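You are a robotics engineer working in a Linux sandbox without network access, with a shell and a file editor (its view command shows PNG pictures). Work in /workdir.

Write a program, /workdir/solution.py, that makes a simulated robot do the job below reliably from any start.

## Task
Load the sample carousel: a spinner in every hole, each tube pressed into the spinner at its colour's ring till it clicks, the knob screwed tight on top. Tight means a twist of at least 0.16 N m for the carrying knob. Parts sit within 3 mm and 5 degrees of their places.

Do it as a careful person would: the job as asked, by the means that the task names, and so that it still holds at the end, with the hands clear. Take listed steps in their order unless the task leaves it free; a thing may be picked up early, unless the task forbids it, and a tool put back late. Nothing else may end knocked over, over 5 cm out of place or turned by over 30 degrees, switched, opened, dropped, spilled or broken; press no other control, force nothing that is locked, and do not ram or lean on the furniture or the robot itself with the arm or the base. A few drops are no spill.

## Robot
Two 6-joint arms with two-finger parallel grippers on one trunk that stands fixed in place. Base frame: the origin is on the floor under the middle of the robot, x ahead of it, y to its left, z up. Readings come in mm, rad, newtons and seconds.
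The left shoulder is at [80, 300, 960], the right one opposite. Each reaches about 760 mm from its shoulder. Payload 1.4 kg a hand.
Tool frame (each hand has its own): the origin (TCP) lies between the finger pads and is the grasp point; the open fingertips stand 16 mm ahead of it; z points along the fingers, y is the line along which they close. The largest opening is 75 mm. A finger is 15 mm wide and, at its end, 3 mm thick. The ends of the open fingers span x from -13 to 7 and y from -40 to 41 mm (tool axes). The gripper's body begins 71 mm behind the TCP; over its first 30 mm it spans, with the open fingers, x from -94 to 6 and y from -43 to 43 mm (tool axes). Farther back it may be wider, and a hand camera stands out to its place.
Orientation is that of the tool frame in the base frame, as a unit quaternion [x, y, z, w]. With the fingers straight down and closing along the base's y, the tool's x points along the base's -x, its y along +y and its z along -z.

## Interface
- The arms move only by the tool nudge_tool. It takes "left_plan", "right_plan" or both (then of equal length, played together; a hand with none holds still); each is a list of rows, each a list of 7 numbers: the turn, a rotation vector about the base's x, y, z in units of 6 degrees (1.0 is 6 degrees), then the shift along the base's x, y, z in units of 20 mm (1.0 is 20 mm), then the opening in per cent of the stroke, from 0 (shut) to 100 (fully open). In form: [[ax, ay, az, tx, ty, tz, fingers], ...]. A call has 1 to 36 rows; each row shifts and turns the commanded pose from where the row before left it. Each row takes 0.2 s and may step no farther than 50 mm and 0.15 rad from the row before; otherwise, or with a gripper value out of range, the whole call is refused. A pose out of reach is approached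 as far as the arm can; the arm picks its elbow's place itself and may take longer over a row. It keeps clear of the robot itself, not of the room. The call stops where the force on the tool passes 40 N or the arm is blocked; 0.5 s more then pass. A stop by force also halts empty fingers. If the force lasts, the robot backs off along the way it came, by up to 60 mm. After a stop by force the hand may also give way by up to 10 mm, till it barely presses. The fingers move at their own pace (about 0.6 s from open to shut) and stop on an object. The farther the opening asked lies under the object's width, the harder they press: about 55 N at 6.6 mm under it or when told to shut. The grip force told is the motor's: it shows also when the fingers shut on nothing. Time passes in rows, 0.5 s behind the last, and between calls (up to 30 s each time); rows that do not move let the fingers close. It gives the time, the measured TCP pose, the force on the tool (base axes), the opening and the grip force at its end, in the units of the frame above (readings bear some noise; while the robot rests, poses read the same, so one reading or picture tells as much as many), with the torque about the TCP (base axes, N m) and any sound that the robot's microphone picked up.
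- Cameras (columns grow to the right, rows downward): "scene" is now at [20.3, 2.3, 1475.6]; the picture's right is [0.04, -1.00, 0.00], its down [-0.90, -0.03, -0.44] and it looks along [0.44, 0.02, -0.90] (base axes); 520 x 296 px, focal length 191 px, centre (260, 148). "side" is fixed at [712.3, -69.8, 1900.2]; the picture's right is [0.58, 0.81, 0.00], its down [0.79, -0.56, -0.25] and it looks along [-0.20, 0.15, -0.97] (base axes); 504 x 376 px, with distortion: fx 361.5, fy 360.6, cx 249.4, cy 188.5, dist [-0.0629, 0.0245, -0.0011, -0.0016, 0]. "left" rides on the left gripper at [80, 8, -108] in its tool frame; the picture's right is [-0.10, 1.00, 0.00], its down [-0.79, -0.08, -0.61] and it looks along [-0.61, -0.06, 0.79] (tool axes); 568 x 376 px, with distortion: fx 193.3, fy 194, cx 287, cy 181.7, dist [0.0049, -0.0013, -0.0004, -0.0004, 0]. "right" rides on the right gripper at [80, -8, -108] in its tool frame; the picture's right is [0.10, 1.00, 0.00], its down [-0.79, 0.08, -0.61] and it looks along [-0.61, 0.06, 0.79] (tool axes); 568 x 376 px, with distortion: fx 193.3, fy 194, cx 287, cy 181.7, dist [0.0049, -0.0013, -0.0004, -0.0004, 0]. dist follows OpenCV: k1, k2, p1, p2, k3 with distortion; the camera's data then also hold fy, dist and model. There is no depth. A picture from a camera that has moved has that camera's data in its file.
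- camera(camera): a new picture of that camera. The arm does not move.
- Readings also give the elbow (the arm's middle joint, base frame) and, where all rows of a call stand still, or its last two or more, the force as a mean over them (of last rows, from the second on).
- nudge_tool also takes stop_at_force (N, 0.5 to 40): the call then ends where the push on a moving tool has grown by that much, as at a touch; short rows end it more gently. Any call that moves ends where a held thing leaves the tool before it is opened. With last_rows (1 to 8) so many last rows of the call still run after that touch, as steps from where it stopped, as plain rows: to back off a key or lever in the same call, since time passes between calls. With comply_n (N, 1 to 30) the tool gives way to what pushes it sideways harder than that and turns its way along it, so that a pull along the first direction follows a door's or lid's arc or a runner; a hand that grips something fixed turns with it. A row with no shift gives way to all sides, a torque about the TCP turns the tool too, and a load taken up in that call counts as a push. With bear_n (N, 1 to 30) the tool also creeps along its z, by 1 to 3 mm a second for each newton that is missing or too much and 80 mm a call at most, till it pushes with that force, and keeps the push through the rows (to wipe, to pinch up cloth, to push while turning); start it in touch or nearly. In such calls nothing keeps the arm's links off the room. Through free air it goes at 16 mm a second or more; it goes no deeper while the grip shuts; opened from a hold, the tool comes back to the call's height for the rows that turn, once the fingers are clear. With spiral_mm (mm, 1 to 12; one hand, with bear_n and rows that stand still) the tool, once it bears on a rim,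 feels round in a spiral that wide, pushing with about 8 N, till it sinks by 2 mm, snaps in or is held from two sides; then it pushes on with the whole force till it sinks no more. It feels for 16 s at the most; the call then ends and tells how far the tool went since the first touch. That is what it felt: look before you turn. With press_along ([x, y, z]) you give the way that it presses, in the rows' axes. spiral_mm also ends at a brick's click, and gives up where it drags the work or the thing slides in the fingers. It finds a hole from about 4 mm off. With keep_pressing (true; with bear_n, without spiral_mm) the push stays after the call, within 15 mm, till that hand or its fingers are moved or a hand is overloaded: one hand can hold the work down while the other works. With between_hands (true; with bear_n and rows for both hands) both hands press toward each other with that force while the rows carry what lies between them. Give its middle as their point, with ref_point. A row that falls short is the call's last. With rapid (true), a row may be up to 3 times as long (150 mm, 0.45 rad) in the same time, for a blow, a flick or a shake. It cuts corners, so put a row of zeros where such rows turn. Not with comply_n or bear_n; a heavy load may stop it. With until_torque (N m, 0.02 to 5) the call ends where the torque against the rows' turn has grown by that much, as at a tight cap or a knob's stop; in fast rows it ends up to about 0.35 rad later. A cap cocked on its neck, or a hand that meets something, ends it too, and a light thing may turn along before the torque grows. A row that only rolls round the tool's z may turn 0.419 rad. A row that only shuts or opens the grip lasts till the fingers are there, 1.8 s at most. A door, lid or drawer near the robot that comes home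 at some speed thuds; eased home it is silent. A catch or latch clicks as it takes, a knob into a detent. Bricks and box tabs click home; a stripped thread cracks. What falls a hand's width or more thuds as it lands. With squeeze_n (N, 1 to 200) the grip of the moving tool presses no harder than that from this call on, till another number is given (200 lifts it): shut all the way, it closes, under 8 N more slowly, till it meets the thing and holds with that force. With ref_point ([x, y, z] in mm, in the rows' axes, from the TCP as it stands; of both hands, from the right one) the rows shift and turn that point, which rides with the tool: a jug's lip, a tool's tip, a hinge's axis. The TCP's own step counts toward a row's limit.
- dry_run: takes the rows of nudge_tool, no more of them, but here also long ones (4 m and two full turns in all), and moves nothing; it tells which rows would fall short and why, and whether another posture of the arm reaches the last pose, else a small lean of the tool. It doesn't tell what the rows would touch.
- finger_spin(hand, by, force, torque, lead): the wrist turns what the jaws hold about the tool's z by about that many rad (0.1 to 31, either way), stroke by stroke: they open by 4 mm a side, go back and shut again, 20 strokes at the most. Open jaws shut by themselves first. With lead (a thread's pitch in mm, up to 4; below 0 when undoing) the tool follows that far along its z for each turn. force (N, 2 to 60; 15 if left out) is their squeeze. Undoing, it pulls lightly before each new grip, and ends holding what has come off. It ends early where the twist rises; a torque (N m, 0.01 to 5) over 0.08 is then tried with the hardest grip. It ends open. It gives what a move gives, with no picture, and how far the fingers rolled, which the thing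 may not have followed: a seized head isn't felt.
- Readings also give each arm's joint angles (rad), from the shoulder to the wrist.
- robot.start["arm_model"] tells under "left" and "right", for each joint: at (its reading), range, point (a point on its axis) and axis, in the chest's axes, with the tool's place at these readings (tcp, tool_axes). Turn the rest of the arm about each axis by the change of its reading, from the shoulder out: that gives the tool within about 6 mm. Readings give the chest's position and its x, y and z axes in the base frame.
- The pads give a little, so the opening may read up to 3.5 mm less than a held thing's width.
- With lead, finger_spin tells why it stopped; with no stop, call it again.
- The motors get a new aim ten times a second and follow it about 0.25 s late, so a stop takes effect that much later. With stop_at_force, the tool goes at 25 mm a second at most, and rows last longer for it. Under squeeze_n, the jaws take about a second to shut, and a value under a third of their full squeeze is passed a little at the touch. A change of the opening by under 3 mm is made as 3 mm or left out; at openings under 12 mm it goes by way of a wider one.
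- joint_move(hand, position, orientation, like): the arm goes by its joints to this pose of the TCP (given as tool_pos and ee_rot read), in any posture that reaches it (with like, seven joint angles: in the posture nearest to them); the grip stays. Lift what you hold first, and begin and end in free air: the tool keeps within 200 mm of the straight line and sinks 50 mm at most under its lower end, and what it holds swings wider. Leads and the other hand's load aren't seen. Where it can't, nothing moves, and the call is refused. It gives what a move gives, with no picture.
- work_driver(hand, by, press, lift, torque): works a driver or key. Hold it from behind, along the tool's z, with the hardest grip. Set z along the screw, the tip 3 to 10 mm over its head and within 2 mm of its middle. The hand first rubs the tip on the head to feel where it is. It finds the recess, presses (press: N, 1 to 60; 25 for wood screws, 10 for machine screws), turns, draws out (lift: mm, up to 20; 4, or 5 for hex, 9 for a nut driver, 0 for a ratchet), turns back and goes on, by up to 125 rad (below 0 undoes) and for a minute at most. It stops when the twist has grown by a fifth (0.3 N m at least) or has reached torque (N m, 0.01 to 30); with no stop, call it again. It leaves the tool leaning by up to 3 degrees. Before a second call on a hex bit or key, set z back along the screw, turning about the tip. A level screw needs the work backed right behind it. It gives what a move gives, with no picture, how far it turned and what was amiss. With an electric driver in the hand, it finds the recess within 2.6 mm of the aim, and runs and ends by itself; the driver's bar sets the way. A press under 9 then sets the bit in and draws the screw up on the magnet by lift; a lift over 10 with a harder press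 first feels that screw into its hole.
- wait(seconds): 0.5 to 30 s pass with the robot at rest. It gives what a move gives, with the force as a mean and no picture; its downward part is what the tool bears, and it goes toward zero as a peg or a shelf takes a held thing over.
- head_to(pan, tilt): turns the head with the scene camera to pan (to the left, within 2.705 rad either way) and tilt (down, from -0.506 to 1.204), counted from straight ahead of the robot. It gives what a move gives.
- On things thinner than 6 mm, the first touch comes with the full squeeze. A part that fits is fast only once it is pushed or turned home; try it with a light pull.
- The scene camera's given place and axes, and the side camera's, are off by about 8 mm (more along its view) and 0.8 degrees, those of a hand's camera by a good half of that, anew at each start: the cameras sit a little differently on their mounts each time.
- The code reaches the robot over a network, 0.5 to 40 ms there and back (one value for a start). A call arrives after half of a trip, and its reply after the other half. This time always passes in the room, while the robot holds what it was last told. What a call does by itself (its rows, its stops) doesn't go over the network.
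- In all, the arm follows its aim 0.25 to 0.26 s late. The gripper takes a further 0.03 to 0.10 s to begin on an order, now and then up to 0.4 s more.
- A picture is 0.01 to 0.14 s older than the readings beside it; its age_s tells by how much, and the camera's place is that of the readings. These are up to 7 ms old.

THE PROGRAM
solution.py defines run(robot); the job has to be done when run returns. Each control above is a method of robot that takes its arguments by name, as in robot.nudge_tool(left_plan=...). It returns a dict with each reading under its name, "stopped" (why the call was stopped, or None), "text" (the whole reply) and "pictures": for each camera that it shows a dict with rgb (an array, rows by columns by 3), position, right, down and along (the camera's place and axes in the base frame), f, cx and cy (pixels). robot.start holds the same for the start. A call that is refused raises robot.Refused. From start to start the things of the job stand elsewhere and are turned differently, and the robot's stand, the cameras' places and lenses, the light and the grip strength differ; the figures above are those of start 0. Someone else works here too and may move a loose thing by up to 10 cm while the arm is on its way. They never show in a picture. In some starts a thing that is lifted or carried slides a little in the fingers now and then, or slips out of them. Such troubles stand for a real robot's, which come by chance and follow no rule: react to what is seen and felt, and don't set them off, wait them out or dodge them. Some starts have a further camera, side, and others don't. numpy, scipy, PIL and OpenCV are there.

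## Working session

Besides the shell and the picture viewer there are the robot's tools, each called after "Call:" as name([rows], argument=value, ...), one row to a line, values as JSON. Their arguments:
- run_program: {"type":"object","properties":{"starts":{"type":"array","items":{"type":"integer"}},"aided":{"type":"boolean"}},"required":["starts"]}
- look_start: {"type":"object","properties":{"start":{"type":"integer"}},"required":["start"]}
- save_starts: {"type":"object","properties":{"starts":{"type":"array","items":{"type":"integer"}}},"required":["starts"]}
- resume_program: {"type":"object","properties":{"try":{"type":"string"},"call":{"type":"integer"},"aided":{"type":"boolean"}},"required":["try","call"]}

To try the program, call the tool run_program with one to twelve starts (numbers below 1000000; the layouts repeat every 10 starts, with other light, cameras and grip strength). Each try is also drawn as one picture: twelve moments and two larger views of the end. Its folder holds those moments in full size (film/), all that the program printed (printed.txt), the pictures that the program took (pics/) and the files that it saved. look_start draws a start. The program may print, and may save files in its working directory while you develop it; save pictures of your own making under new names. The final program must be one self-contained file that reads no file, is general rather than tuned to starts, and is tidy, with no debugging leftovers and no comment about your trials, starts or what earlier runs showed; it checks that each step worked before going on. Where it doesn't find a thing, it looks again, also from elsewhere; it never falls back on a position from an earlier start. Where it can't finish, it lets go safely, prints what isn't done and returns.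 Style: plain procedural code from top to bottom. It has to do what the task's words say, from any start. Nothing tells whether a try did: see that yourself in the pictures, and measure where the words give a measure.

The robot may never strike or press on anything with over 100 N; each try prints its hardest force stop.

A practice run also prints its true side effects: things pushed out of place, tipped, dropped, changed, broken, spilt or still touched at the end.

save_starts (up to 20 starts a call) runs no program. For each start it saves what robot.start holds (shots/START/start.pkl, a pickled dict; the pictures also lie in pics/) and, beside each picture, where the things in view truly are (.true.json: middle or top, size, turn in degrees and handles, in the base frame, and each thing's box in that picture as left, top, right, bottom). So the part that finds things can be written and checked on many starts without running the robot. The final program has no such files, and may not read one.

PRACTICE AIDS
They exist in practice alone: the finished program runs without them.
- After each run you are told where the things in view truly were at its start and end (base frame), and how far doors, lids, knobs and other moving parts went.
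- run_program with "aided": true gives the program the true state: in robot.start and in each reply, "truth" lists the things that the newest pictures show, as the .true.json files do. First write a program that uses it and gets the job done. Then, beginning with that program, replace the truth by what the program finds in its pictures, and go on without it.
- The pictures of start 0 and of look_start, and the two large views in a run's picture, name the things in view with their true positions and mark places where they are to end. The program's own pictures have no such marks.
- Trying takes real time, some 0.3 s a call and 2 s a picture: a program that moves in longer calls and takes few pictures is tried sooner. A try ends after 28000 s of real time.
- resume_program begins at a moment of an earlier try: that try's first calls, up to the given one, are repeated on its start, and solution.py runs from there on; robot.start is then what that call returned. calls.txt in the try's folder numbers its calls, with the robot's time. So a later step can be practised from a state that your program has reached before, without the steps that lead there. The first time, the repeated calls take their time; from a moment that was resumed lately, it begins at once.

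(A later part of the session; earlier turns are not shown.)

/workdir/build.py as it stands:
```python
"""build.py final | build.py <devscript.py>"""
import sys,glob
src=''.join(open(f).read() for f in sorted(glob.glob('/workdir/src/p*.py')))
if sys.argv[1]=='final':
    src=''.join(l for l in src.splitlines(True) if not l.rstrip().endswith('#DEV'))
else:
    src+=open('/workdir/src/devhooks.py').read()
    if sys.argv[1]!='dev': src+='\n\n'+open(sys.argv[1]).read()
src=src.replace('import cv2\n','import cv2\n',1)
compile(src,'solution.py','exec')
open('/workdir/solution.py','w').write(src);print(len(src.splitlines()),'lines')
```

```bash
cd /workdir && cat src/p7_handle.py
```

```text
# ---------------------------------------------------------------- planning a transfer

TILTS = np.r_[12:33:7, 33:91:3] * DEG
ASIDES = np.arange(-70, 71, 7) * DEG
APPROACH, HOVER, GAP = 45.0, 30.0, 14.0
# How far a part may have slid and turned in the fingers during a long move.
SLIDE = np.array([1.5, 0.1, 1.5, 0.003, 0.04])
# Where a part is aimed, try after try: how far ahead of its mouth and to the left, in tolerances.
AIMS = ((0, 0), (0, 0), (-1.7, 0), (1.5, 0), (-0.8, 1.4), (-0.8, -1.4), (-3.2, 0), (0.9, 1.4), (0.9, -1.4))
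# For each sort of part: the height on it at which it is gripped, its width there, the opening
# round it, the squeeze, and how far it is lifted to come clear of its rack.
GRIPS = {"spinner": SimpleNamespace(height=66.0, width=25.0, opening=42.0, squeeze=25, lift=62.0, tolerance=0.8, entry=6),
         "tube": SimpleNamespace(height=151.0, width=12.0, opening=32.0, squeeze=25, lift=78.0, tolerance=0.45, entry=6),
         "knob": SimpleNamespace(height=24.0, width=35.0, opening=54.0, squeeze=25, lift=50.0, tolerance=0.6, entry=1)}


def sort_of(name):
    return "tube" if name in TUBES else kind_of(name)


def grip_of(name):
    return GRIPS[sort_of(name)]


def place_on(on, at, mouth, depth, slot=None):
    """A place for a part: the body that takes it, where its mouth is on that, and how deep the part sinks."""
    return SimpleNamespace(on=on, at=at, mouth=mouth, depth=depth, slot=slot, aside=np.zeros(3))


def bench_place(point):
    return place_on("bench", point[:2], 0, 0)


def place_for(s, name, hole):
    if name in SPINNERS:
        return place_on("carousel", HOLES[hole], PLATE_Z, STEM_LEN, hole)
    if name in TUBES:
        return place_on(spinner_at(s, hole), (0, 0), SPINNER_LEN, COLLAR_FOOT, hole)
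    return place_on("carousel", (0, 0), STUD_Z, STUD_Z - POST_Z)


def place_of(s, name):
    """The place in its rack, or on the bench, where a part waits."""
    part = s.parts[name]
    if part.on in BLOCKS:
        return place_on(part.on, part.at[:2], BLOCKS[part.on][2], BLOCKS[part.on][2] - RACK_FLOOR)
    return bench_place(point_on(s, name))


def settle(s, name, place):
    seat_part(s, name, place.on, [*place.at, place.mouth], [0.3, 0.3, 2, 0.012, 0.012], place.depth, slot=place.slot)


def spinner_at(s, hole):
    for name in SPINNERS:
        if name in s.parts and s.parts[name].on == "carousel" and s.parts[name].slot == hole:
            return name
    return None


def mouth_of(s, place):
    return point_on(s, place.on, place.mouth, place.at) + place.aside


def stances(s, hand, point):
    """The tool's axes for each tilt and each direction from which a hand may come at a point."""
    tilt, aside = combinations(TILTS, ASIDES)
    return tool_axes(bearing(point - s.arms[hand].points[0]) + aside, tilt)


def repeats(s, hand, what, rot):
    """A cost for each of the tool's axes that is like one with which a hand has just failed at the same thing."""
    return sum(1.5 * np.exp(-(length_of(turn_between(tried, rot)) / (10 * DEG)) ** 2)
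               for key, tried in s.tried if key == (hand, what))


def strain(s, hand, tcp, rot, balls, things, wanted=None):
    """A cost for each pose that grows near the joints' limits and near obstacles."""
    q = joints_for(s, hand, np.broadcast_to(tcp, (len(rot), 3)), rot)
    room, cost = room_of(s.arms[hand], q), np.full(len(rot), np.inf)
    ok = (room > 0.02) & (True if wanted is None else wanted)
    if ok.any():
        gap = clearance(s, hand, q[ok], balls, things)
        cost[ok] = (np.maximum(1 - room[ok] / 0.35, 0) ** 2 + 4 * np.maximum(1 - gap / 12, 0) ** 2
                    + np.where(gap < 2, np.inf, 0) + 0.25 * (q[ok, 4] - np.pi / 2) ** 2)
    return cost


def lies(s, name):
    return s.parts[name].fallen and pose(s, name)[1][2, 2] < 0.9


def grip_point(s, name, height):
    """The point at a height on a part; over one that lies, it leaves room for the fingertips."""
    return point_on(s, name, height) + lies(s, name) * (22 - grip_of(name).width / 2) * UP


def tilt_in_hand(s, name):
    """How far the fingers would be tilted if the part that they hold stood upright; below 0 with the camera on top."""
    x, _, z = pose(s, name)[1][:, 2] @ true_tool(s, s.parts[name].on)[1]
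    return np.arctan2(-x, -z)


def take_costs(s, hand, name, takes):
    """A cost for each of the tool's axes with which a hand may take a part."""
    grip = grip_of(name)
    things, balls = obstacles(s, hand, [name]), hand_balls(s, hand, grip.opening, False)
    source = grip_point(s, name, grip.height)
    costs = strain(s, hand, source, takes, balls, things) + repeats(s, hand, name, takes)
    for tcp in (source - APPROACH * takes[:, :, 2], source + grip.lift * UP):
        costs += 0.5 * strain(s, hand, tcp, takes, balls, things, np.isfinite(costs))
    return costs


def plan_transfer(s, hand, name, place):
    """The best way for a hand to take a part to its place, tilted alike against the part at both ends.

    A nearly straight elbow at the mouth is shunned, as it makes the arm's small moves erratic, and
    so is a tilt that would no longer do if the part swung a little in the fingers.
    """
    grip = grip_of(name)
    things = obstacles(s, hand, [name])
    balls = hand_balls(s, hand, grip.opening, False)
    mouth = mouth_of(s, place)
    takes, puts = stances(s, hand, point_on(s, name, grip.height)), stances(s, hand, mouth)
    if lies(s, name):
        takes = pose(s, name)[1] @ tool_axes(*combinations(TILTS, ASIDES)[::-1])
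    if s.parts[name].on == hand:
        off = np.abs(tilt_in_hand(s, name) - TILTS)
        take = np.repeat(np.where(off <= min(off.min(), 12 * DEG), 0, np.inf), len(ASIDES))
    else:
        take = take_costs(s, hand, name, takes)
    hover = strain(s, hand, mouth + (grip.height + HOVER) * UP, puts, balls, things) + repeats(s, hand, "put", puts)
    elbow = joints_for(s, hand, np.tile(mouth + (grip.height + 5) * UP, (len(puts), 1)), puts)[:, 2]
    hover += np.maximum((52 * DEG - elbow) / (10 * DEG), 0) ** 2
    balls = hand_balls(s, hand, grip.width + 14, False)
    depths = np.linspace(min(place.depth - 2, 0.14 * place.depth + 5), place.depth - 2, 8)
    lowered = [hover]
    for depth in depths:
        lowered.append(strain(s, hand, mouth + (grip.height - depth) * UP, puts, balls, things,
                              np.isfinite(lowered[-1])))
    lowered = hover + np.array(lowered[1:]) + 0.025 * (place.depth - depths)[:, None]
    take, put_cost = (c.reshape(len(TILTS), -1) for c in (take, lowered.min(0)))
    swung = np.where(np.abs(TILTS[:, None] - TILTS) < 6.5 * DEG, put_cost.min(1), 0).max(1)
    total = take.min(1) + 0.7 * put_cost.min(1) + 0.3 * np.minimum(swung, 6) + 0.5 * (TILTS - 50 * DEG) ** 2
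    t = np.argmin(total)
    a, b = t * len(ASIDES) + take[t].argmin(), t * len(ASIDES) + put_cost[t].argmin()
    return SimpleNamespace(hand=hand, name=name, place=place, cost=total[t], take=takes[a], put=puts[b],
                           tilt=TILTS[t], depth=depths[lowered[:, b].argmin()], later=[])


def best_transfer(s, names, hole):
    """The plan for the easiest transfer of one of these parts: one in a hand, else a fallen one, else a near one."""
    names = [name for name in names if s.parts[name].fallen] or names
    choices = [(name, s.parts[name].on) for name in names if s.parts[name].on in HANDS] or sorted(
        ((name, hand) for name in names for hand in HANDS),
        key=lambda choice: length_of(point_on(s, choice[0]) - s.arms[choice[1]].points[1]))
    plans = []
    for name, hand in choices:
        plans.append(plan_transfer(s, hand, name, place_for(s, name, hole)))
        if plans[-1].cost < 1.2:
            break
    plan = min(plans, key=lambda plan: plan.cost)
    note("PLAN", plan.name, "to", hole, plan.hand, "cost", plan.cost, "tilt", plan.tilt / DEG, "depth", plan.depth)  #DEV
    if not np.isfinite(plan.cost):
        raise Setback(f"no hand can bring the {kind_of(plan.name)} to its place")
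    return plan


# ---------------------------------------------------------------- taking a part

def hold(s, hand, name, height):
    """Say that a part, where it is now, lies between a hand's pads."""
    tcp, rot = true_tool(s, hand)[:2]
    origin, axes, _ = pose(s, name)
    axis = unit(axes[:, 2] @ rot * [1, 0, 1])
    seat_part(s, name, hand, (origin + height * axes[:, 2] - tcp) @ rot * [1, 0, 1], [0.8, 0.3, 0.6, 0.01, 0.015],
              pivot=height, axes=np.column_stack([np.cross([0, 1, 0], axis), [0, 1, 0], axis]))
    s.doubted.discard(name)


def holds(s, hand, name):
    return -5 < s.arms[hand].opening - grip_of(name).width < 3


def check_grip(s, hand, name):
    if not holds(s, hand, name):
        raise Setback(f"the {name} is not between the fingers")


def reach_round(s, hand, name, height, rot, tolerance):
    """Bring the open fingers, from close by, round a part at a height on it."""
    for _ in range(4):
        glide(s, hand, grip_point(s, name, height), rot, step=9)
        expect(s, hand, name)
        miss = grip_point(s, name, height) - true_tool(s, hand)[0]
        note("reach miss", miss @ rot)  #DEV
        if length_of(miss) < tolerance:
            return
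        tolerance += 0.7
    raise Setback(f"the fingers did not get round the {name}")


def come_near(s, hand, name, height, back, rot, opening):
    """Bring a hand to a pose some way back from a height on a part, and make sure that the part is there.

    Where that pose leaves little room, the hand first looks from farther off.
    """
    set_fingers(s, hand, opening)
    pose_at = lambda off: joints_for(s, hand, grip_point(s, name, height) + off - back * rot[:, 2], rot)
    q = pose_at(np.outer([0, 20, 40, 60, 90], unit(UP - 0.5 * rot[:, 2])))
    gaps = clearance(s, hand, q, hand_balls(s, hand, opening, False), obstacles(s, hand, [name]))
    roomy = np.nonzero((gaps > 14) & (room_of(s.arms[hand], q) > 0.02))[0]
    if len(roomy) and roomy[0] > 0:
        go_first(s, hand, q[roomy[0]])
        expect(s, hand, name)
    go_first(s, hand, pose_at(0))
    expect(s, hand, name)


def take(s, plan):
    """Grip a part and lift it clear, unless the hand has it already."""
    hand, name, grip, rot = plan.hand, plan.name, grip_of(plan.name), plan.take
    if s.parts[name].on == hand:
        return
    s.tried.append(((hand, name), rot))
    before = lambda: grip_point(s, name, grip.height) - APPROACH * rot[:, 2]
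    make_room(s, hand, joints_for(s, hand, point_on(s, name, grip.height) + np.outer([0, grip.lift], UP), rot))
    come_near(s, hand, name, grip.height, APPROACH, rot, grip.opening)
    if length_of(np.cross(before() - true_tool(s, hand)[0], rot[:, 2])) > 4:
        glide(s, hand, before(), rot)
    reach_round(s, hand, name, grip.height, rot, 2.5)
    if lies(s, name):
        glide(s, hand, grip_point(s, name, grip.height) - 9 * UP, rot, step=3, free=False)
    set_fingers(s, hand, 0, grip.squeeze)
    note("gripped", s.arms[hand].opening, s.now[hand + "_grip_force"])  #DEV
    check_grip(s, hand, name)
    s.haunts[name] = plan.place, s.haunts[name][1] if s.parts[name].fallen else place_of(s, name)
    hold(s, hand, name, grip.height)
    rise(s, hand, grip.lift)
    check_grip(s, hand, name)
    loosen(s, name, SLIDE)
    look(s, hand)
    note("in hand", s.x[s.index[name]] / [1, 1, 1, DEG, DEG])  #DEV


# ---------------------------------------------------------------- setting a part in

def upright_at(s, hand, name, foot, rot):
    """The tool's pose, near the axes rot, that stands the part it holds upright on a point."""
    tcp, axes = true_tool(s, hand)[:2]
    origin, part_axes, _ = pose(s, name)
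    rot = turn(np.cross(rot @ (part_axes[:, 2] @ axes), UP)) @ rot
    return foot + rot @ ((tcp - origin) @ axes), rot


def pose_over(s, plan, height):
    """The tool's pose that holds a plan's part upright at a height over its mouth."""
    return upright_at(s, plan.hand, plan.name, mouth_of(s, plan.place) + height * UP, plan.put)


def landing(s, plan):
    """How a held part would come down on its mouth if the shoulder alone lowered it.

    Tells the gap that is left, the joints' turn per mm down, the part's lean at the mouth, by how
    much its foot would miss, and how each joint moves that landing point.
    """
    axes, points = true_tool(s, plan.hand)[2:4]
    (foot, rot, _), mouth = pose(s, plan.name), mouth_of(s, plan.place)
    moves = np.cross(axes, foot - points)
    gap, slant = (foot - mouth)[2], moves[1] / moves[1, 2]
    swing = turn(-axes[1] * gap / moves[1, 2])
    miss = points[1] + swing @ (foot - points[1]) - mouth
    return SimpleNamespace(gap=gap, per_mm=-np.eye(6)[1] / moves[1, 2], lean=length_of(swing[:2] @ rot[:, 2]),
                           miss=(miss - slant * miss[2])[:2], moves=(moves - np.outer(moves[:, 2], slant))[:, :2])


def steer(s, plan, tolerance):
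    """Bring a held part's foot over its mouth by the wrist, in fading swings that beat its friction."""
    arm, wrist = s.arms[plan.hand], np.array([0, 0, 0, 1, 1, 0])
    swings = np.array([2.2, -2.1, 2, -1.9, 1.8, -1.7, 1.6, -1.5, 1.4, -1.3, 1.2, -1.1, 1, 0, 0])
    aim = np.where(wrist, arm.q + arm.lag.mean(0), arm.aim)
    for _ in range(4):
        down = landing(s, plan)
        note("steer miss", down.miss, "gap", down.gap)  #DEV
        if length_of(down.miss) < tolerance or down.gap < GAP - 7:
            break
        aim[3:5] += np.linalg.solve(down.moves[3:5].T, -down.miss)
        way = arm.way
        send(s, plan.hand, aim + np.outer(swings, wrist * np.diff(LAG, axis=0)[0] / 2))
        arm.way = np.where(wrist, way, arm.way)


def watch(s, plan):
    """Set the other hand's camera where it sees the mouth and the part, across the bearings that are shunned."""
    name, watcher, mouth = plan.name, other(plan.hand), mouth_of(s, plan.place)
    busy = [joints_for(s, plan.hand, *pose_over(s, plan, height))
            for height in (HOVER + 10, -plan.depth / 2, -plan.depth - 45)]
    rim = level(np.arange(6) * np.pi / 3) * 14 - (8 if name in TUBES else 0) * UP
    sights = mouth + np.vstack([rim, np.outer(np.linspace(0.1, 0.85, 5) * grip_of(name).height, UP)])
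    plan.side = take_view(s, watcher, mouth + 15 * UP, sights, [160, 190, 225, 270, 320, 390, 470], [22, 14, 30, 38, 46],
                          plan.shunned, [*busy, *plan.later, s.arms[plan.hand].q],
                          [name, plan.place.on] if name in TUBES else [name])


def line_up(s, plan):
    """Watch a held part and move it till it stands upright just over its mouth; tells how far off it was at first.

    Where a tube's glass does not show, the watcher moves to another side.
    """
    hand, name, tolerance = plan.hand, plan.name, grip_of(plan.name).tolerance
    misses, unseen = [], 0
    for attempt in range(14):
        check_grip(s, hand, name)
        loosen(s, name, [0.2, 0.05, 0.2, 0.002, 0.003])
        look(s, hand)
        unseen = unseen + 1 if expect(s, other(hand), plan.place.on).get("glass") == (1, 0) else 0
        down = landing(s, plan)
        miss = length_of(down.miss)
        note("line up: miss", down.miss, "gap", down.gap, "lean", down.lean / DEG, "in hand", s.x[s.index[name]] / [1, 1, 1, DEG, DEG])  #DEV
        if not unseen:
            misses.append(miss)
            if miss < (1.4 + 0.07 * attempt) * tolerance and 2 < down.gap < GAP + 9 and down.lean < 2.4 * DEG:
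                return misses[0]
        if miss > 5 or not GAP - 5 < down.gap < GAP + 8 or down.lean > 1.8 * DEG:
            poised = joints_for(s, hand, *pose_over(s, plan, 0)) - GAP * down.per_mm
            glide(s, hand, *true_tool(s, hand, poised)[:2])
        steer(s, plan, tolerance)
        if unseen and unseen % 2 == 0:
            note("BLIND")  #DEV
            plan.shunned.append(plan.side)
            watch(s, plan)
    raise Setback(f"the {name} could not be lined up")


def cross_check(s, plan):
    """Line a part up from other sides, till one of them agrees with the one before."""
    for _ in range(4):
        plan.shunned[0] = plan.side
        watch(s, plan)
        if line_up(s, plan) < 3:
            return
        note("DISAGREE")  #DEV
        loosen(s, plan.name, SLIDE)
    raise Setback(f"the views of the {plan.name} do not agree")


def foot_in(s, plan):
    """Look with both hands where a held part's foot is, from its mouth and in its own axes."""
    loosen(s, plan.name, SLIDE / 2)
    look(s, plan.hand)
    look(s, other(plan.hand))
    foot, axes, _ = pose(s, plan.name)
    along = (foot - mouth_of(s, plan.place)) @ axes
    note("ENTER", along, "F", s.now[plan.hand + "_ft_force"], "in hand", s.x[s.index[plan.name]] / [1, 1, 1, DEG, DEG])  #DEV
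    return along


def enter(s, plan):
    """Lower a lined-up part a little way into its mouth; tells whether it went in."""
    hand, grip, down = plan.hand, grip_of(plan.name), landing(s, plan)
    for _ in range(4):
        follow(s, hand, between(s.arms[hand].q, s.arms[hand].q + (down.gap + 5) * down.per_mm, 3), free=False)
        down = landing(s, plan)
        note("lowered to", down.gap, down.miss, "lean", down.lean / DEG, s.arms[hand].q[2] / DEG)  #DEV
        if down.gap < -1:
            break
        if length_of(down.miss) > 3 * grip.tolerance:
            return False
    for attempt in range(3):
        glide(s, hand, *pose_over(s, plan, -min(2 * grip.entry + 2, plan.depth)), step=4, free=False)
        along = foot_in(s, plan)
        if along[2] < -grip.entry and length_of(along[:2]) < 3.5:
            return True
        if length_of(along[:2]) > 3.5 or along[2] > -2 and attempt > 0:
            break
    return False


def set_in(s, plan):
    """Carry a held part to its place and start it into the mouth there, aiming round about it if it misses."""
    hand, name, place = plan.hand, plan.name, plan.place
    s.tried.append(((hand, "put"), plan.put))
    if place.on != "bench":
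        expect(s, other(hand), place.on)
    go_first(s, hand, joints_for(s, hand, *pose_over(s, plan, HOVER)))
    if place.on == "bench":
        return
    ahead = bearing(plan.put[:, 2])
    plan.shunned = [ahead]
    watch(s, plan)
    for attempt, aim in enumerate(AIMS):
        place.aside = turn(ahead * UP) @ [*aim, 0] * grip_of(name).tolerance
        loosen(s, name, SLIDE)
        line_up(s, plan)
        if attempt in ((0, 1, 4, 7) if name in TUBES else (1, 2, 6)):
            cross_check(s, plan)
        if enter(s, plan):
            return
        rise(s, hand, max(GAP - landing(s, plan).gap, 8))
    raise Setback(f"the {name} did not go in")


def let_sink(s, plan):
    """Lower a part that has entered as far as the hand can go, and let go of it."""
    hand, name, place = plan.hand, plan.name, plan.place
    with suppress(Setback):
        for _ in range(3):
            if landing(s, plan).gap > np.clip(0.2 * plan.depth, 0, 4) - plan.depth:
                glide(s, hand, *pose_over(s, plan, -plan.depth), step=5, free=False)
    note("LOWERED", point_on(s, name) - mouth_of(s, place), "of", plan.depth, s.now[hand + "_ft_force"])  #DEV
    set_fingers(s, hand, grip_of(name).width + 14)
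    settle(s, name, place)
    rise(s, hand, 28)


def check_seat(s, name):
    if not seen_from_around(s, name):
        del s.parts[name]
        raise Setback(f"the {name} does not sit in its place")


# ---------------------------------------------------------------- pressing a tube home

STIFFNESS = np.array([80.0, 80.0, 80.0, 10.0, 10.0, 10.0])
PRESS_FORCES = (11.5, 14, 17, 21)
# The heights at which a tube that stands in its spinner can be gripped, each with a cost.
PRESS_GRIPS = ((152.0, 0.0), (177.0, 0.7))


def plan_press(s, name):
    """The best hand, grip and stance for pushing a tube down, with the push's command clear of the trunk."""
    plans = []
    for hand in HANDS:
        things, balls = obstacles(s, hand, [name]), hand_balls(s, hand, 26, False)
        above = point_on(s, name, TUBE_LEN + 30)
        rot = stances(s, hand, above)
        over = 0.5 * strain(s, hand, above, rot, balls, things) + repeats(s, hand, name, rot)
        for height, cost in PRESS_GRIPS:
            cost = cost + over + strain(s, hand, point_on(s, name, height - 3), rot, balls, things, np.isfinite(over))
            cost += 0.5 * (np.arccos(-rot[:, 2, 2]) - 40 * DEG) ** 2
            plans += [SimpleNamespace(hand=hand, cost=cost[k], rot=rot[k], height=height)
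                      for k in np.nonzero(np.isfinite(cost))[0]]
    for plan in sorted(plans, key=lambda plan: plan.cost):
        q = joints_for(s, plan.hand, point_on(s, name, plan.height), plan.rot)
        plan.postures = np.array([q, *[push_aim(s, plan.hand, q, force) for force in PRESS_FORCES]])
        balls = hand_balls(s, plan.hand, 12, False)
        if clearance(s, plan.hand, plan.postures[:-1], balls, trunk_of(s, plan.hand)).min() > 10:
            return plan
    raise Setback(f"no hand can press the {name}")


def push_aim(s, hand, q, force):
    """The joint command that makes the soft arm, held at the posture q, push straight down."""
    arm = s.arms[hand]
    tcp, _, axes, points = forward(arm, q)
    torque = np.cross(axes, points - tcp)[:, 2] / 1000
    friction = np.clip(torque / 0.05, -1, 1) * np.diff(lag_at(arm, q), axis=0)[0] / 2
    return q + lag_at(arm, q).mean(0) + friction * min(force / 3, 1) + force * torque / STIFFNESS


def press(s, name):
    """Push a tube that stands in its spinner down, harder each time, till it clicks."""
    plan = plan_press(s, name)
    hand, arm = plan.hand, s.arms[plan.hand]
    note("PRESS", name, hand, plan.cost, plan.height, np.arccos(-plan.rot[2, 2]) / DEG)  #DEV
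    s.tried.append(((hand, name), plan.rot))
    make_room(s, hand, plan.postures)
    come_near(s, hand, name, TUBE_LEN + 30, 0, plan.rot, 26)
    if length_of((point_on(s, name, TUBE_LEN) - true_tool(s, hand)[0])[:2]) > 4:
        glide(s, hand, point_on(s, name, TUBE_LEN + 30), plan.rot)
    reach_round(s, hand, name, plan.height, plan.rot, 2)
    set_fingers(s, hand, 0, 30)
    if not 3 < arm.opening < 15:
        raise Setback(f"the {name} is not between the fingers")
    q = arm.q
    for force in PRESS_FORCES:
        top = push_aim(s, hand, q, force)
        try:
            send(s, hand, [*np.linspace(arm.aim, top, 5)[1:], top, top, *np.linspace(top, push_aim(s, hand, q, 0), 5)])
        except Setback:
            break
        note("push", force, s.clicked, (arm.q - q) / DEG, "opening", arm.opening, forward(arm, arm.q)[0] - forward(arm, q)[0])  #DEV
        if s.clicked:
            break
    set_fingers(s, hand, 26)
    rise(s, hand, TUBE_LEN + 25 - plan.height)
    if not s.clicked:
        raise Setback(f"the {name} did not click")
```

```bash
cd /workdir && cat src/p8_knob.py src/p8m_fallen.py src/p9_run.py src/devhooks.py
```

```text
# ---------------------------------------------------------------- screwing the knob on

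# The twist, in N m, that has to be read for the knob to count as tight; it allows for the joints' friction.
TIGHT_TWIST = 0.3


def widest_stroke(s, hand, tilts, heights):
    """The tilt, and the first and last bearing, of a hand's longest clockwise turn at heights over the post."""
    things = obstacles(s, hand, ["knob"])
    balls = hand_balls(s, hand, GRIPS["knob"].opening, False)
    post = point_on(s, "carousel", POST_Z)
    bearings = bearing(post - s.arms[hand].points[0]) + np.arange(66, -67, -3) * DEG
    strokes = []
    for tilt in tilts:
        rot = tool_axes(bearings, np.full(len(bearings), tilt))
        free = sum(strain(s, hand, post + height * UP, rot, balls, things) for height in heights) < 1.3
        ends = np.diff(np.r_[0, free, 0]).nonzero()[0].reshape(-1, 2) - [0, 1]
        strokes += [SimpleNamespace(hand=hand, tilt=tilt, first=bearings[a], last=bearings[b], merit=(
            bearings[a] - bearings[b] - 0.6 * tilt - repeats(s, hand, "stroke", rot[a]))) for a, b in ends if b > a + 5]
    return max(strokes, key=lambda stroke: stroke.merit, default=None)


def stroke_postures(s, stroke, height, bearings):
    bearings = np.linspace(*bearings, int(abs(bearings[1] - bearings[0]) / (8 * DEG)) + 2)
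    return joints_for(s, stroke.hand, point_on(s, "carousel", POST_Z + height),
                      tool_axes(bearings, np.full(len(bearings), stroke.tilt)))


def carousel_turn(s, watcher):
    """How far the carousel has turned clockwise, by the camera of a hand that stands still."""
    before = yaw_of(s, "carousel")
    loosen(s, "carousel", [2.5, 2.5, 0.05])
    look(s, watcher)
    return before - yaw_of(s, "carousel")


def twist(s, hand, angle, pieces=1):
    """Turn the knob clockwise, piece by piece, and let go; tells whether it resisted.

    A knob that takes the carousel along with it resists too, whatever twist is read.
    """
    arm, stud = s.arms[hand], point_on(s, "carousel", STUD_Z)
    tcp, rot = true_tool(s, hand)[:2]
    shares = np.linspace(0, 1, pieces * (int(angle / pieces / (7 * DEG)) + 1) + 1)[1:]
    turns, dragged = turn(np.outer(-shares * angle, UP)), 0
    for path in np.split(joints_for(s, hand, stud + turns @ (tcp - stud) - np.outer(shares, UP), turns @ rot), pieces):
        follow(s, hand, path[:max(np.cumprod(room_of(arm, path) > -0.05).sum(), 1)], free=False, ease=0, learn=False)
        torque = s.now[hand + "_wrist_torque"][2]
        dragged += carousel_turn(s, other(hand))
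        note("piece", s.now[hand + "_wrist_torque"], "F", s.now[hand + "_ft_force"], "dragged", dragged / DEG, s.x[s.index["carousel"]][:2], "open", arm.opening, "short", forward(arm, path[-1])[0] - forward(arm, arm.q)[0], (path[-1] - arm.q) / DEG)  #DEV
        resisted = torque > TIGHT_TWIST or dragged > 2.5 * DEG
        if resisted:
            break
    send(s, hand, [arm.q + lag_at(arm, arm.q).mean(0)] * 2)
    set_fingers(s, hand, GRIPS["knob"].opening)
    return resisted


def knob_height(s):
    return (point_on(s, "knob") - point_on(s, "carousel", POST_Z))[2]


def start_knob(s):
    """Set the knob on the stud and give it a first turn."""
    if s.parts["knob"].on != "carousel":
        plan = best_transfer(s, ["knob"], None)
        stroke = widest_stroke(s, plan.hand, [plan.tilt], (25, 66))
        sweep = 15 * DEG
        if stroke:
            sweep = 0.75 ** (1 + sum(what == "put" for (_, what), _ in s.tried)) * (stroke.first - stroke.last)
            plan.put = tool_axes(stroke.last + sweep, plan.tilt)
            plan.later = stroke_postures(s, stroke, 32, (stroke.last + sweep, stroke.last))
        take(s, plan)
        set_in(s, plan)
        seat_part(s, "knob", "carousel", [0, 0, STUD_Z - 2.5], [0.3, 0.3, 1.5, 0.01, 0.01])
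        twist(s, plan.hand, sweep)
        rise(s, plan.hand, 25)
    check_seat(s, "knob")


def oversee(s, watcher, busy):
    """Set a hand's camera where it sees the whole carousel, clear of the other arm's busy postures."""
    sights = top_points(s, "carousel")
    take_view(s, watcher, sights.mean(0), sights, [320, 380, 450, 550], [28, 18, 38, 48],
              busy=[*busy, s.arms[other(watcher)].q], ignore=carried_by(s, "carousel"))
    expect(s, watcher, "carousel")


def screw_down(s, stroke):
    """Turn the knob stroke by stroke, till it resists in two grips running.

    Till it is nearly down, the grip is so light that it would slip rather than force the thread.
    """
    hand, grip, first = stroke.hand, GRIPS["knob"], tool_axes(stroke.first, stroke.tilt)
    height = lambda: knob_height(s) + grip.height
    sweep, postures = stroke.first - stroke.last, stroke_postures(s, stroke, height(), (stroke.first, stroke.last))
    note("TIGHTEN", hand, stroke.tilt / DEG, sweep / DEG)  #DEV
    s.tried.append(((hand, "stroke"), first))
    fold(s, other(hand), busy=postures)
    come_near(s, hand, "knob", 52, 0, first, grip.opening)
    oversee(s, other(hand), postures)
    for count in range(int(9 * 2 * np.pi / sweep)):
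        loosen(s, "knob", [0.05, 0.05, 0.5, 0.001, 0.001])
        look(s, other(hand))
        expect(s, hand, "knob")
        for _ in range(3):
            centre = point_on(s, "carousel", POST_Z + height())
            if length_of(centre - true_tool(s, hand)[0]) > 3.5:
                glide(s, hand, centre, first, step=8)
        nearly_down = knob_height(s) < 2.5 or count * sweep > 5 * 2 * np.pi
        set_fingers(s, hand, 0, 26 if nearly_down else 12)
        check_grip(s, hand, "knob")
        resisted = twist(s, hand, sweep, int(sweep / (18 * DEG)) if nearly_down else 1)
        s.resisted = s.resisted + 1 if resisted and nearly_down else 0
        note("STROKE", "height", knob_height(s), "resisted", resisted, "carousel", s.x[s.index["carousel"]] / [1, 1, DEG])  #DEV
        if s.resisted == 2:
            return rise(s, hand, 30)
        if s.arms[hand].calls > 8:
            retake_command(s, hand)
        gone = wrap(stroke.first - bearing(true_tool(s, hand)[1][:, 2]))
        follow(s, hand, stroke_postures(s, stroke, height(), (stroke.first - gone, stroke.first))[1:])
    raise Setback("the knob did not come tight")


def tighten_knob(s):
    """Screw the knob tight, and make sure that it then sits on the post."""
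    if s.resisted < 2:
        strokes = [widest_stroke(s, hand, TILTS[::2], (20, 50)) for hand in HANDS]
        if not any(strokes):
            raise Setback("no hand can turn the knob")
        screw_down(s, max(filter(None, strokes), key=lambda stroke: stroke.merit))
    loosen(s, "knob", [0.05, 0.05, 0.5, 0.001, 0.001])
    check_seat(s, "knob")
    note("KNOB", knob_height(s))  #DEV
    if knob_height(s) > 2.5:
        raise Setback("the knob sticks before it is down")


# ---------------------------------------------------------------- a part that has fallen

# For each sort of part: the height on it that is sought first, how high that lies over the surface
# when the part is on its side, and how steeply its axis then rises.
RESTS = {"spinner": (26, 10.3, 4.5 * DEG), "tube": (151, 5.7, 1.3 * DEG), "knob": (22, 18.5, 24 * DEG)}


def agreement(views, points, colour):
    """How strongly some views speak for or against a colour at each of the points; hidden ones tell nothing."""
    shades, total = features(np.outer([0.5, 0.62, 0.78, 1.0, 1.25], colour)), 0
    for lens, scene, seen in views:
        pixels = project(lens, points)
        clear = in_picture(lens, pixels) & (cast(scene, lens.at, points)[0] > length_of(points - lens.at) - 4)
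        column, row = np.clip(pixels.round(), 0, lens.size - 1).astype(int).T
        total += clear * (np.exp(-(cdist(seen[row, column], shades).min(1) / 0.2) ** 2) - 0.3)
    return total


def likely_rests(s, name, views, spot):
    """The poses, lying or standing on any surface round a spot, in which a part fits the views' colours best."""
    (mark, low, pitch), shape = RESTS[sort_of(name)], np.array(CYLINDERS[kind_of(name)])
    grid, above = plane_grid(spot, 340).reshape(-1, 3), spot + 1e5 * UP
    depth = cast(draw_scene(s, {}, sorted(s.found), ()), above, grid)[0]
    grid[:, 2] = np.maximum(above[2] - depth * unit(above - grid)[:, 2], spot[2])
    colour, found = shape[0, 5:8], []
    for height, axes in ((low, level(np.arange(0, 360, 6) * DEG) * np.cos(pitch) + np.sin(pitch) * UP), (mark, UP[None])):
        points = grid + height * UP
        points = points[np.argsort(-agreement(views, points, colour))[:80]]
        points, axes = np.repeat(points, len(axes), 0), np.tile(axes, (len(points), 1))
        scores = []
        for along in np.arange(shape[:, 2].min() - 12, shape[:, 3].max() + 10, 4) + 1.5:
            there = shape[(shape[:, 2] < along) & (along < shape[:, 3])]
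            votes = agreement(views, points + (along - mark) * axes, there[0, 5:8] if len(there) else colour)
            scores.append(votes if len(there) else -0.3 * votes)
        found += np.column_stack([np.mean(scores, 0), points, axes]).tolist()
    return ranked(s, name, sorted(found, reverse=True)[:1500])


def lying_axes(axis):
    """The axes of a part that lies along a direction, with its x axis down."""
    across = unit(np.cross(UP, axis))
    return np.column_stack([np.cross(across, axis), across, axis])


def lay(s, name, point, axis):
    """Say that a fallen part lies or stands along an axis, with the height that is sought first at a point."""
    axes, spreads = (lying_axes(axis), [1.5, 6, 6, 0.15, 0.04]) if axis[2] < 0.9 else (np.eye(3), [6, 6, 1.5, 0.01, 0.01])
    seat_part(s, name, "bench", point - point_on(s, "bench"), spreads, RESTS[sort_of(name)][0], axes)
    s.parts[name].fallen = True


def best_rest(s, name, shots, spot):
    """The point and axis of the likely rest whose edges show best in some pictures, if enough of them do."""
    views = [(hand_lens(view, hand, picture), draw_scene(view, {}),
              features(cv2.GaussianBlur(picture["rgb"].astype(np.float32), (0, 0), 0.7))) for view, hand, picture in shots]
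    best = 30, None
    for rest in likely_rests(s, name, views, spot)[:5]:
        fits = []
        for view, hand, picture in shots:
            trial = copy_of(view)
            lay(trial, name, np.array(rest[1:4]), np.array(rest[4:]))
            share, count = shown(fit_picture(trial, hand, picture, [name]), [name])
            fits.append((share * count * (share > 0.45), trial))
        found, trial = sum(fit[0] for fit in fits), max(fits, key=lambda fit: fit[0])[1]
        note("REST", np.array(rest), np.array([fit[0] for fit in fits]))  #DEV
        if found > best[0]:
            best = found, (point_on(trial, name, RESTS[sort_of(name)][0]), pose(trial, name)[1][:, 2])
    return best[1]


def find_fallen(s, name):
    """Search with both hands' cameras round the way that a part was to take."""
    ends, shots = [mouth_of(s, place) * [1, 1, 0] + point_on(s, "bench") for place in s.haunts[name]], []
    for spot in (np.mean(ends, 0), *ends):
        earlier = []
        for hand in 2 * HANDS:
            with suppress(Setback):
                fold(s, other(hand))
                earlier.append(take_view(s, hand, spot, spot + 120 * level(np.arange(8) * np.pi / 4),
                                         [380, 450, 550], [58, 48, 38], earlier))
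                picture = photograph(s, hand)
                fit_picture(s, hand, picture, sorted(bodies(s)))
                shots.append((copy_of(s), hand, picture))
        rest = shots and best_rest(s, name, shots, spot)
        if rest:
            lay(s, name, *rest)
            if seen_from_around(s, name):
                return
            del s.parts[name]
    raise Setback(f"the {name} got away and was not found")


def on_bench(s, points):
    """Whether points lie within the part of the bench that the things on it span."""
    marks = [point_on(s, name, 0, corner[:2]) for name, (length, width, *_) in BLOCKS.items()
             for corner in box_corners((-length, -width, 0), (length, width, 0))]
    marks += [point_on(s, name) for name in bodies(s) if root_of(s, name) == name]
    sides = faces_of(np.array(marks)[:, :2])
    return (points[:, :2] @ sides[:, :2].T + sides[:, 2] < 20).all(1)


def take_anyhow(s, name):
    """Take a lying part in any grip, whether or not it could be stood up in that."""
    aside, tilt, roll = combinations(np.arange(-14, 15, 7) * DEG, np.arange(41, 140, 7) * DEG, [0, np.pi])
    takes = pose(s, name)[1] @ tool_axes(aside, tilt, roll)
    cost, hand, k = min((cost, hand, k) for hand in HANDS for k, cost in enumerate(take_costs(s, hand, name, takes)))
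    if not np.isfinite(cost):
        raise Setback(f"the {name} lies where no hand can take it")
    take(s, SimpleNamespace(hand=hand, name=name, take=takes[k], place=s.haunts[name][0]))


def free_spot(s, hand, name):
    """The tool's pose that lays a held part on the bench nearby, if possible where it can be taken in the usual grip."""
    grip, tilt, (tcp, rot) = grip_of(name), tilt_in_hand(s, name), true_tool(s, hand)[:2]
    held = point_on(s, name, grip.height)
    x, y, yaw = combinations(*[np.arange(-300, 301, 25)] * 2, np.arange(-180, 180, 15) * DEG)
    spots = np.column_stack([held[0] + x, held[1] + y, 0 * x]) + point_on(s, "bench", 22)
    axes = turn(np.outer(yaw, UP)) @ lying_axes(np.array([1.0, 0.0, 0.0]))
    rots = axes @ tool_axes(0.0, abs(tilt), np.pi * (tilt < 0))
    tcps = spots + grip.width / 2 * UP + rots @ ((tcp - held) @ rot)
    costs = strain(s, hand, tcps, rots, hand_balls(s, hand, grip.opening, True), obstacles(s, hand),
                   on_bench(s, spots) & on_bench(s, spots - 0.7 * grip.height * axes[:, :, 2]))
    again = [strain(s, taker, spots, axes @ tool_axes(0.0, usual * DEG), hand_balls(s, taker, grip.opening, False),
                    obstacles(s, taker), np.isfinite(costs)) for taker in HANDS for usual in (57, 69, 81)]
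    costs += np.minimum(np.min(again, 0), 20) + np.hypot(x, y) / 400
    k = costs.argmin()
    note("LAY DOWN", costs[k], spots[k], yaw[k] / DEG, "tilt", tilt / DEG)  #DEV
    if not np.isfinite(costs[k]):
        raise Setback(f"there is no room to lay the {name} down")
    return tcps[k] - 22 * UP, rots[k]


def lay_down(s, hand, name):
    tcp, rot = free_spot(s, hand, name)
    go_first(s, hand, joints_for(s, hand, tcp + 35 * UP, rot))
    for _ in range(2):
        glide(s, hand, tcp, rot, step=5, free=False)
    lay(s, name, point_on(s, name, RESTS[sort_of(name)][0]), pose(s, name)[1][:, 2])
    set_fingers(s, hand, grip_of(name).opening)
    rise(s, hand, 50)


# ---------------------------------------------------------------- after a setback

TRIES = 8


def find_again(s, name):
    """Look for a stand, or a part on the bench, that isn't where it was."""
    origin, rot, _ = pose(s, name)
    put(s, name, origin[:2], bearing(rot[:, 0]))
    hands = sorted(HANDS, key=lambda hand: length_of(true_tool(s, hand)[0] - origin))
    if not any(recognise(s, hand, photograph(s, hand), name) for hand in hands):
        confirm(s, name, overview(s, [name])[name])
    s.doubted.discard(name)


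def find_lost(s, name):
    """Look for a part that has got away: in the place it was bound for, where it came from, or wherever it fell."""
    for place in s.haunts[name]:
        if place.on == "bench":
            confirm(s, name, overview(s, [name])[name])
        else:
            settle(s, name, place)
        if seen_from_around(s, name):
            return
    del s.parts[name]
    find_fallen(s, name)


def free_hand(s, hand):
    """Open a hand that holds no part, and lift it clear of things."""
    arm = s.arms[hand]
    for name in carried_by(s, hand):
        if not holds(s, hand, name):
            del s.parts[name]
    if not carried_by(s, hand) and arm.order < 5:
        set_fingers(s, hand, min(arm.opening + 18, OPEN))
    for _ in range(5):
        if clearance(s, hand, arm.q, hand_balls(s, hand, arm.opening, True), obstacles(s, hand))[0] < 8:
            rise(s, hand, 35)


def resting_places(s, name):
    """Where a part in a hand can be put back: the free slots of its rack, or its spot on the bench."""
    home = s.haunts[name][1]
    if home.on not in BLOCKS:
        return [home]
    taken = [part.at[:2] for part in s.parts.values() if part.on == home.on]
    return [place_on(home.on, slot, home.mouth, home.depth) for slot in SLOTS
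            if all(length_of(slot - at) > 1 for at in taken)]


def put_back(s, hand):
    """Take the part in a hand back to where it came from, or else lay it on the bench."""
    for name in carried_by(s, hand):
        plan = min((plan_transfer(s, hand, name, place) for place in resting_places(s, name)), key=lambda plan: plan.cost)
        note("PUT BACK", name, plan.place.at, plan.cost, plan.tilt / DEG, plan.depth)  #DEV
        if np.isfinite(plan.cost):
            s.haunts[name] = s.haunts[name][0], plan.place
            set_in(s, plan)
            let_sink(s, plan)
        else:
            lay_down(s, hand, name)
        check_seat(s, name)


def recover(s):
    """Get the hands free and apart, and find again what has been moved or has got away.

    A part that lies in the fingers so that it can hardly be set in is put back, to be taken anew.
    """
    for hand in HANDS:
        free_hand(s, hand)
    for hand in sorted(HANDS, key=lambda hand: len(carried_by(s, hand))):
        if arm_gap(s, hand, s.arms[hand].q)[0] < 0:
            fold(s, hand)
    s.parts = {name: part for name, part in s.parts.items() if not (part.fallen and name in s.doubted)}
    s.doubted &= bodies(s)
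    for name in sorted(s.doubted):
        find_again(s, name)
    for name, (place, _) in sorted(s.haunts.items()):
        if name not in s.parts:
            find_lost(s, name)
        if lies(s, name) and all(plan_transfer(s, hand, name, place).cost > 12 for hand in HANDS):
            take_anyhow(s, name)
    for hand in HANDS:
        if any(plan_transfer(s, hand, name, s.haunts[name][0]).cost > 6 for name in carried_by(s, hand)):
            put_back(s, hand)


def persist(s, step, *arguments):
    """Do a step, and after a setback take stock and try it again in another way."""
    s.tried = []
    for attempt in range(TRIES):
        try:
            if attempt or s.doubted:
                recover(s)
            return step(s, *arguments)
        except Setback as setback:
            note("SETBACK", step.__name__, arguments, setback, "\n" + _tb.format_exc())  #DEV
            snapshot(s, "setback")  #DEV
            if attempt == TRIES - 1:
                raise


# ---------------------------------------------------------------- the job

def load(s, names, hole):
    plan = best_transfer(s, names, hole)
    take(s, plan)
    set_in(s, plan)
    let_sink(s, plan)


def load_spinner(s, hole):
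    if not spinner_at(s, hole):
        load(s, [name for name in SPINNERS if root_of(s, name) != "carousel"], hole)
    check_seat(s, spinner_at(s, hole))


def load_tube(s, hole):
    if root_of(s, TUBES[hole]) != "carousel":
        s.clicked = False
        load(s, [TUBES[hole]], hole)
    check_seat(s, TUBES[hole])


def steps_of(s):
    """The job's steps in their order, each with its name; far holes come first, while the way to them is free."""
    middle, colours = point_on(s, "carousel") * [1, 1, 0], list(COLOURS)
    holes = sorted(range(len(HOLES)), key=lambda hole: -point_on(s, "carousel", 0, HOLES[hole]) @ middle)
    steps = [(f"set a spinner at the {colours[hole]} ring", load_spinner, hole) for hole in holes]
    for hole in holes:
        steps += [(f"set the {TUBES[hole]} in", load_tube, hole), (f"press the {TUBES[hole]} home", press, TUBES[hole])]
    return steps + [("set the knob on", start_knob), ("tighten the knob", tighten_knob)]


def run(robot):
    robot = Logged(robot)  #DEV
    s = new_state(robot)
    steps = [("find the things and load the carousel",)]
    try:
        lift_hands(s)
        persist(s, survey)
        steps = steps_of(s)
        while steps:
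            persist(s, *steps[0][1:])
            snapshot(s, "done")  #DEV
            steps.pop(0)
        print("The carousel is loaded and its knob is tight.")
    except Setback as setback:
        note("FAILED", setback, _tb.format_exc())  #DEV
        print(f"Stopped, as {setback}. Not done:", "; ".join(step[0] for step in steps))
    s.doubted, s.haunts = set(), {name: places for name, places in s.haunts.items() if name in s.parts}
    for hand in HANDS:
        try:
            free_hand(s, hand)
            persist(s, put_back, hand)
            persist(s, fold, hand)
        except Setback as setback:
            print(f"The {hand} arm is not cleared away, as {setback}.")


import pickle as _pickle, time as _time, os as _os, traceback as _tb
np.set_printoptions(precision=2, suppress=True, linewidth=250)
_T0 = _time.time()
_CALLS = [0]
_LOG = [None]
def note(*words):
    if _LOG[0] is not None:
        print("[%d %.0fs]" % (_CALLS[0], _time.time() - _T0), *[("%.2f" % w if isinstance(w, float) else w) for w in words], file=_LOG[0], flush=True)
    elif _os.environ.get("NOTE"):
        print(*[("%.2f" % w if isinstance(w, float) else w) for w in words])
def brief(result):
    return " ".join("%s:%.2f/%d" % (str(k).replace(" tube", "T").replace("spinner ", "S"), *v) for k, v in result.items() if v[1] >= 8)
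def snapshot(s, tag):
    if _LOG[0] is None:
        return
    d = {k: v for k, v in vars(s).items() if k not in ("robot", "shown")}
    d["now"] = {k: v for k, v in s.now.items() if k != "pictures"}
    _os.makedirs("snap", exist_ok=True)
    _pickle.dump(d, open("snap/%04d_%s.pkl" % (_CALLS[0], tag), "wb"))
class Logged:
    def __init__(self, robot):
        self.r = robot
        self.start, self.Refused = robot.start, robot.Refused
        _LOG[0] = open("log.txt", "w")
        self.f = open("calls.pkl", "wb")
    def __getattr__(self, name):
        def call(**kw):
            o = getattr(self.r, name)(**kw)
            _CALLS[0] += 1
            _pickle.dump((_CALLS[0], name, kw, {k: v for k, v in o.items() if k != "pictures"}), self.f); self.f.flush()
            known = ("clock", "left_", "right_", "left joints", "right joints", "chest", "head pan")
            extra = [l for l in o.get("text", "").split("\n") if l.strip() and not l.startswith(known)]
            if name != "camera" and (extra or o.get("stopped")):
                note("TEXT", name, o.get("stopped"), extra)
            return o
        return call
def resumed(robot, path):
    s = SimpleNamespace(**_pickle.load(open(path, "rb")))
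    s.robot = Logged(robot)
    _CALLS[0] = int(_os.path.basename(path)[:4])
    if "left_tool_pos" in robot.start:
        s.now = robot.start
    return s
def truth(s, cam, *names):
    o = s.robot.camera(camera=cam); snapshot(s, cam)
    for t in (o.get("truth") or []):
        if any(n in t["name"] for n in names):
            note("TRUE", {k: v for k, v in t.items() if k not in ("box", "size")})
    return o["pictures"][cam]
def friction_note(s, hand, start, path, aims, way):
    if _LOG[0] is not None:
        with open("friction.pkl", "ab") as f:
            _pickle.dump(dict(hand=hand, start=start, path=np.array(path), aim=aims[-1], way=way, q=s.arms[hand].q, lever=true_tool(s, hand)[4]), f)
```

```bash
cd /workdir && python build.py final && awk 'length>120 {print FILENAME": "FNR": "length": "$0}' solution.py | cut -c1-200; cat sub.py; cat > unused.py <<'EOF'
import ast,sys,re
src=open('solution.py').read(); t=ast.parse(src)
names=[n.id for n in ast.walk(t) if isinstance(n,ast.Name) and isinstance(n.ctx,ast.Load)]
for n in t.body:
    if isinstance(n,(ast.FunctionDef,ast.ClassDef)) and n.name not in names and n.name!='run': print('unused def',n.name)
    if isinstance(n,ast.Assign):
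        for x in ast.walk(n):
            if isinstance(x,ast.Name) and isinstance(x.ctx,ast.Store) and x.id not in names: print('unused const',x.id)
    if isinstance(n,(ast.Import,ast.ImportFrom)):
        for a in n.names:
            if (a.asname or a.name) not in names: print('unused import',a.name)
import builtins
top={x.id for n in t.body if not isinstance(n,(ast.FunctionDef,ast.ClassDef)) for x in ast.walk(n) if isinstance(x,ast.Name) and isinstance(x.ctx,ast.Store)}|{n.name for n in t.body if isinstance(n,(ast.FunctionDef,ast.ClassDef))}|{(a.asname or a.name) for n in t.body if isinstance(n,(ast.Import,ast.ImportFrom)) for a in n.names}|set(dir(builtins))
for f in t.body:
    if isinstance(f,ast.FunctionDef):
        st={x.id for x in ast.walk(f) if isinstance(x,ast.Name) and isinstance(x.ctx,ast.Store)}|{a.arg for x in ast.walk(f) if isinstance(x,ast.arguments) for a in x.args+x.kwonlyargs+[y for y in (x.vararg,x.kwarg) if y]}|{x.name for x in ast.walk(f) if isinstance(x,(ast.FunctionDef,ast.ExceptHandler)) and x is not f and x.name}
        ld={x.id for x in ast.walk(f) if isinstance(x,ast.Name) and isinstance(x.ctx,ast.Load)}
        for u in st-ld-{'_'}: print('unused local',f.name,u)
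        for u in ld-st-top: print('UNDEFINED',f.name,u)
attrs={}
for x in ast.walk(t):
    if isinstance(x,ast.Call) and getattr(x.func,'id','')=='SimpleNamespace':
        for k in x.keywords:
            if k.arg: attrs[k.arg]=1
    if isinstance(x,ast.Attribute) and isinstance(x.ctx,ast.Store): attrs[x.attr]=1
used={x.attr for x in ast.walk(t) if isinstance(x,ast.Attribute) and isinstance(x.ctx,ast.Load)}
print('unused attrs',[a for a in attrs if a not in used])
EOF
python unused.py
```

```text
2423 lines
solution.py: 104: 121: ARM_BALLS = np.array([(1, 0, 0.2, 42), (1, 0, 0.4, 42), (1, 3, 0, 48), (1, 3, 0.2, 42), (1, 3, 0.4, 36), (1, 3, 0.6, 36),
solution.py: 105: 122:                       (1, 3, 0.8, 36), (1, 3, 1, 40), (2, 3, 0, 48), (2, 3, 0.25, 40), (2, 3, 0.5, 36), (4, 5, 0.65, 52)])
solution.py: 1045: 123:         arm.local_lag[side] = np.clip(arm.local_lag[side] + np.multiply([0.2, 0.55, 0.3, 0.3, 0.2, 0.2], short), -DEG, DEG)
solution.py: 1529: 122: GRIPS = {"spinner": SimpleNamespace(height=66.0, width=25.0, opening=42.0, squeeze=25, lift=62.0, tolerance=0.8, entry=6),
solution.py: 1530: 121:          "tube": SimpleNamespace(height=151.0, width=12.0, opening=32.0, squeeze=25, lift=78.0, tolerance=0.45, entry=6),
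solution.py: 1813: 121:     plan.side = take_view(s, watcher, mouth + 15 * UP, sights, [160, 190, 225, 270, 320, 390, 470], [22, 14, 30, 38, 46],
solution.py: 2155: 122:     for height, axes in ((low, level(np.arange(0, 360, 6) * DEG) * np.cos(pitch) + np.sin(pitch) * UP), (mark, UP[None])):
solution.py: 2176: 122:     axes, spreads = (lying_axes(axis), [1.5, 6, 6, 0.15, 0.04]) if axis[2] < 0.9 else (np.eye(3), [6, 6, 1.5, 0.01, 0.01])
solution.py: 2184: 123:               features(cv2.GaussianBlur(picture["rgb"].astype(np.float32), (0, 0), 0.7))) for view, hand, picture in shots]
solution.py: 2241: 121:     """The tool's pose that lays a held part on the bench nearby, if possible where it can be taken in the usual grip."""
solution.py: 2324: 122:         plan = min((plan_transfer(s, hand, name, place) for place in resting_places(s, name)), key=lambda plan: plan.cost)
def sub(f,a,b):
    p=open('/workdir/src/'+f).read();assert p.count(a)>=1,(f,a);open('/workdir/src/'+f,'w').write(p.replace(a,b))
def cut(f,a,b,new):
    "replace from marker a up to (not including) marker b"
    p=open('/workdir/src/'+f).read();i=p.index(a);j=p.index(b,i+1) if b else len(p);open('/workdir/src/'+f,'w').write(p[:i]+new+p[j:])
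unused def apply
unused local persist setback
unused attrs []
```

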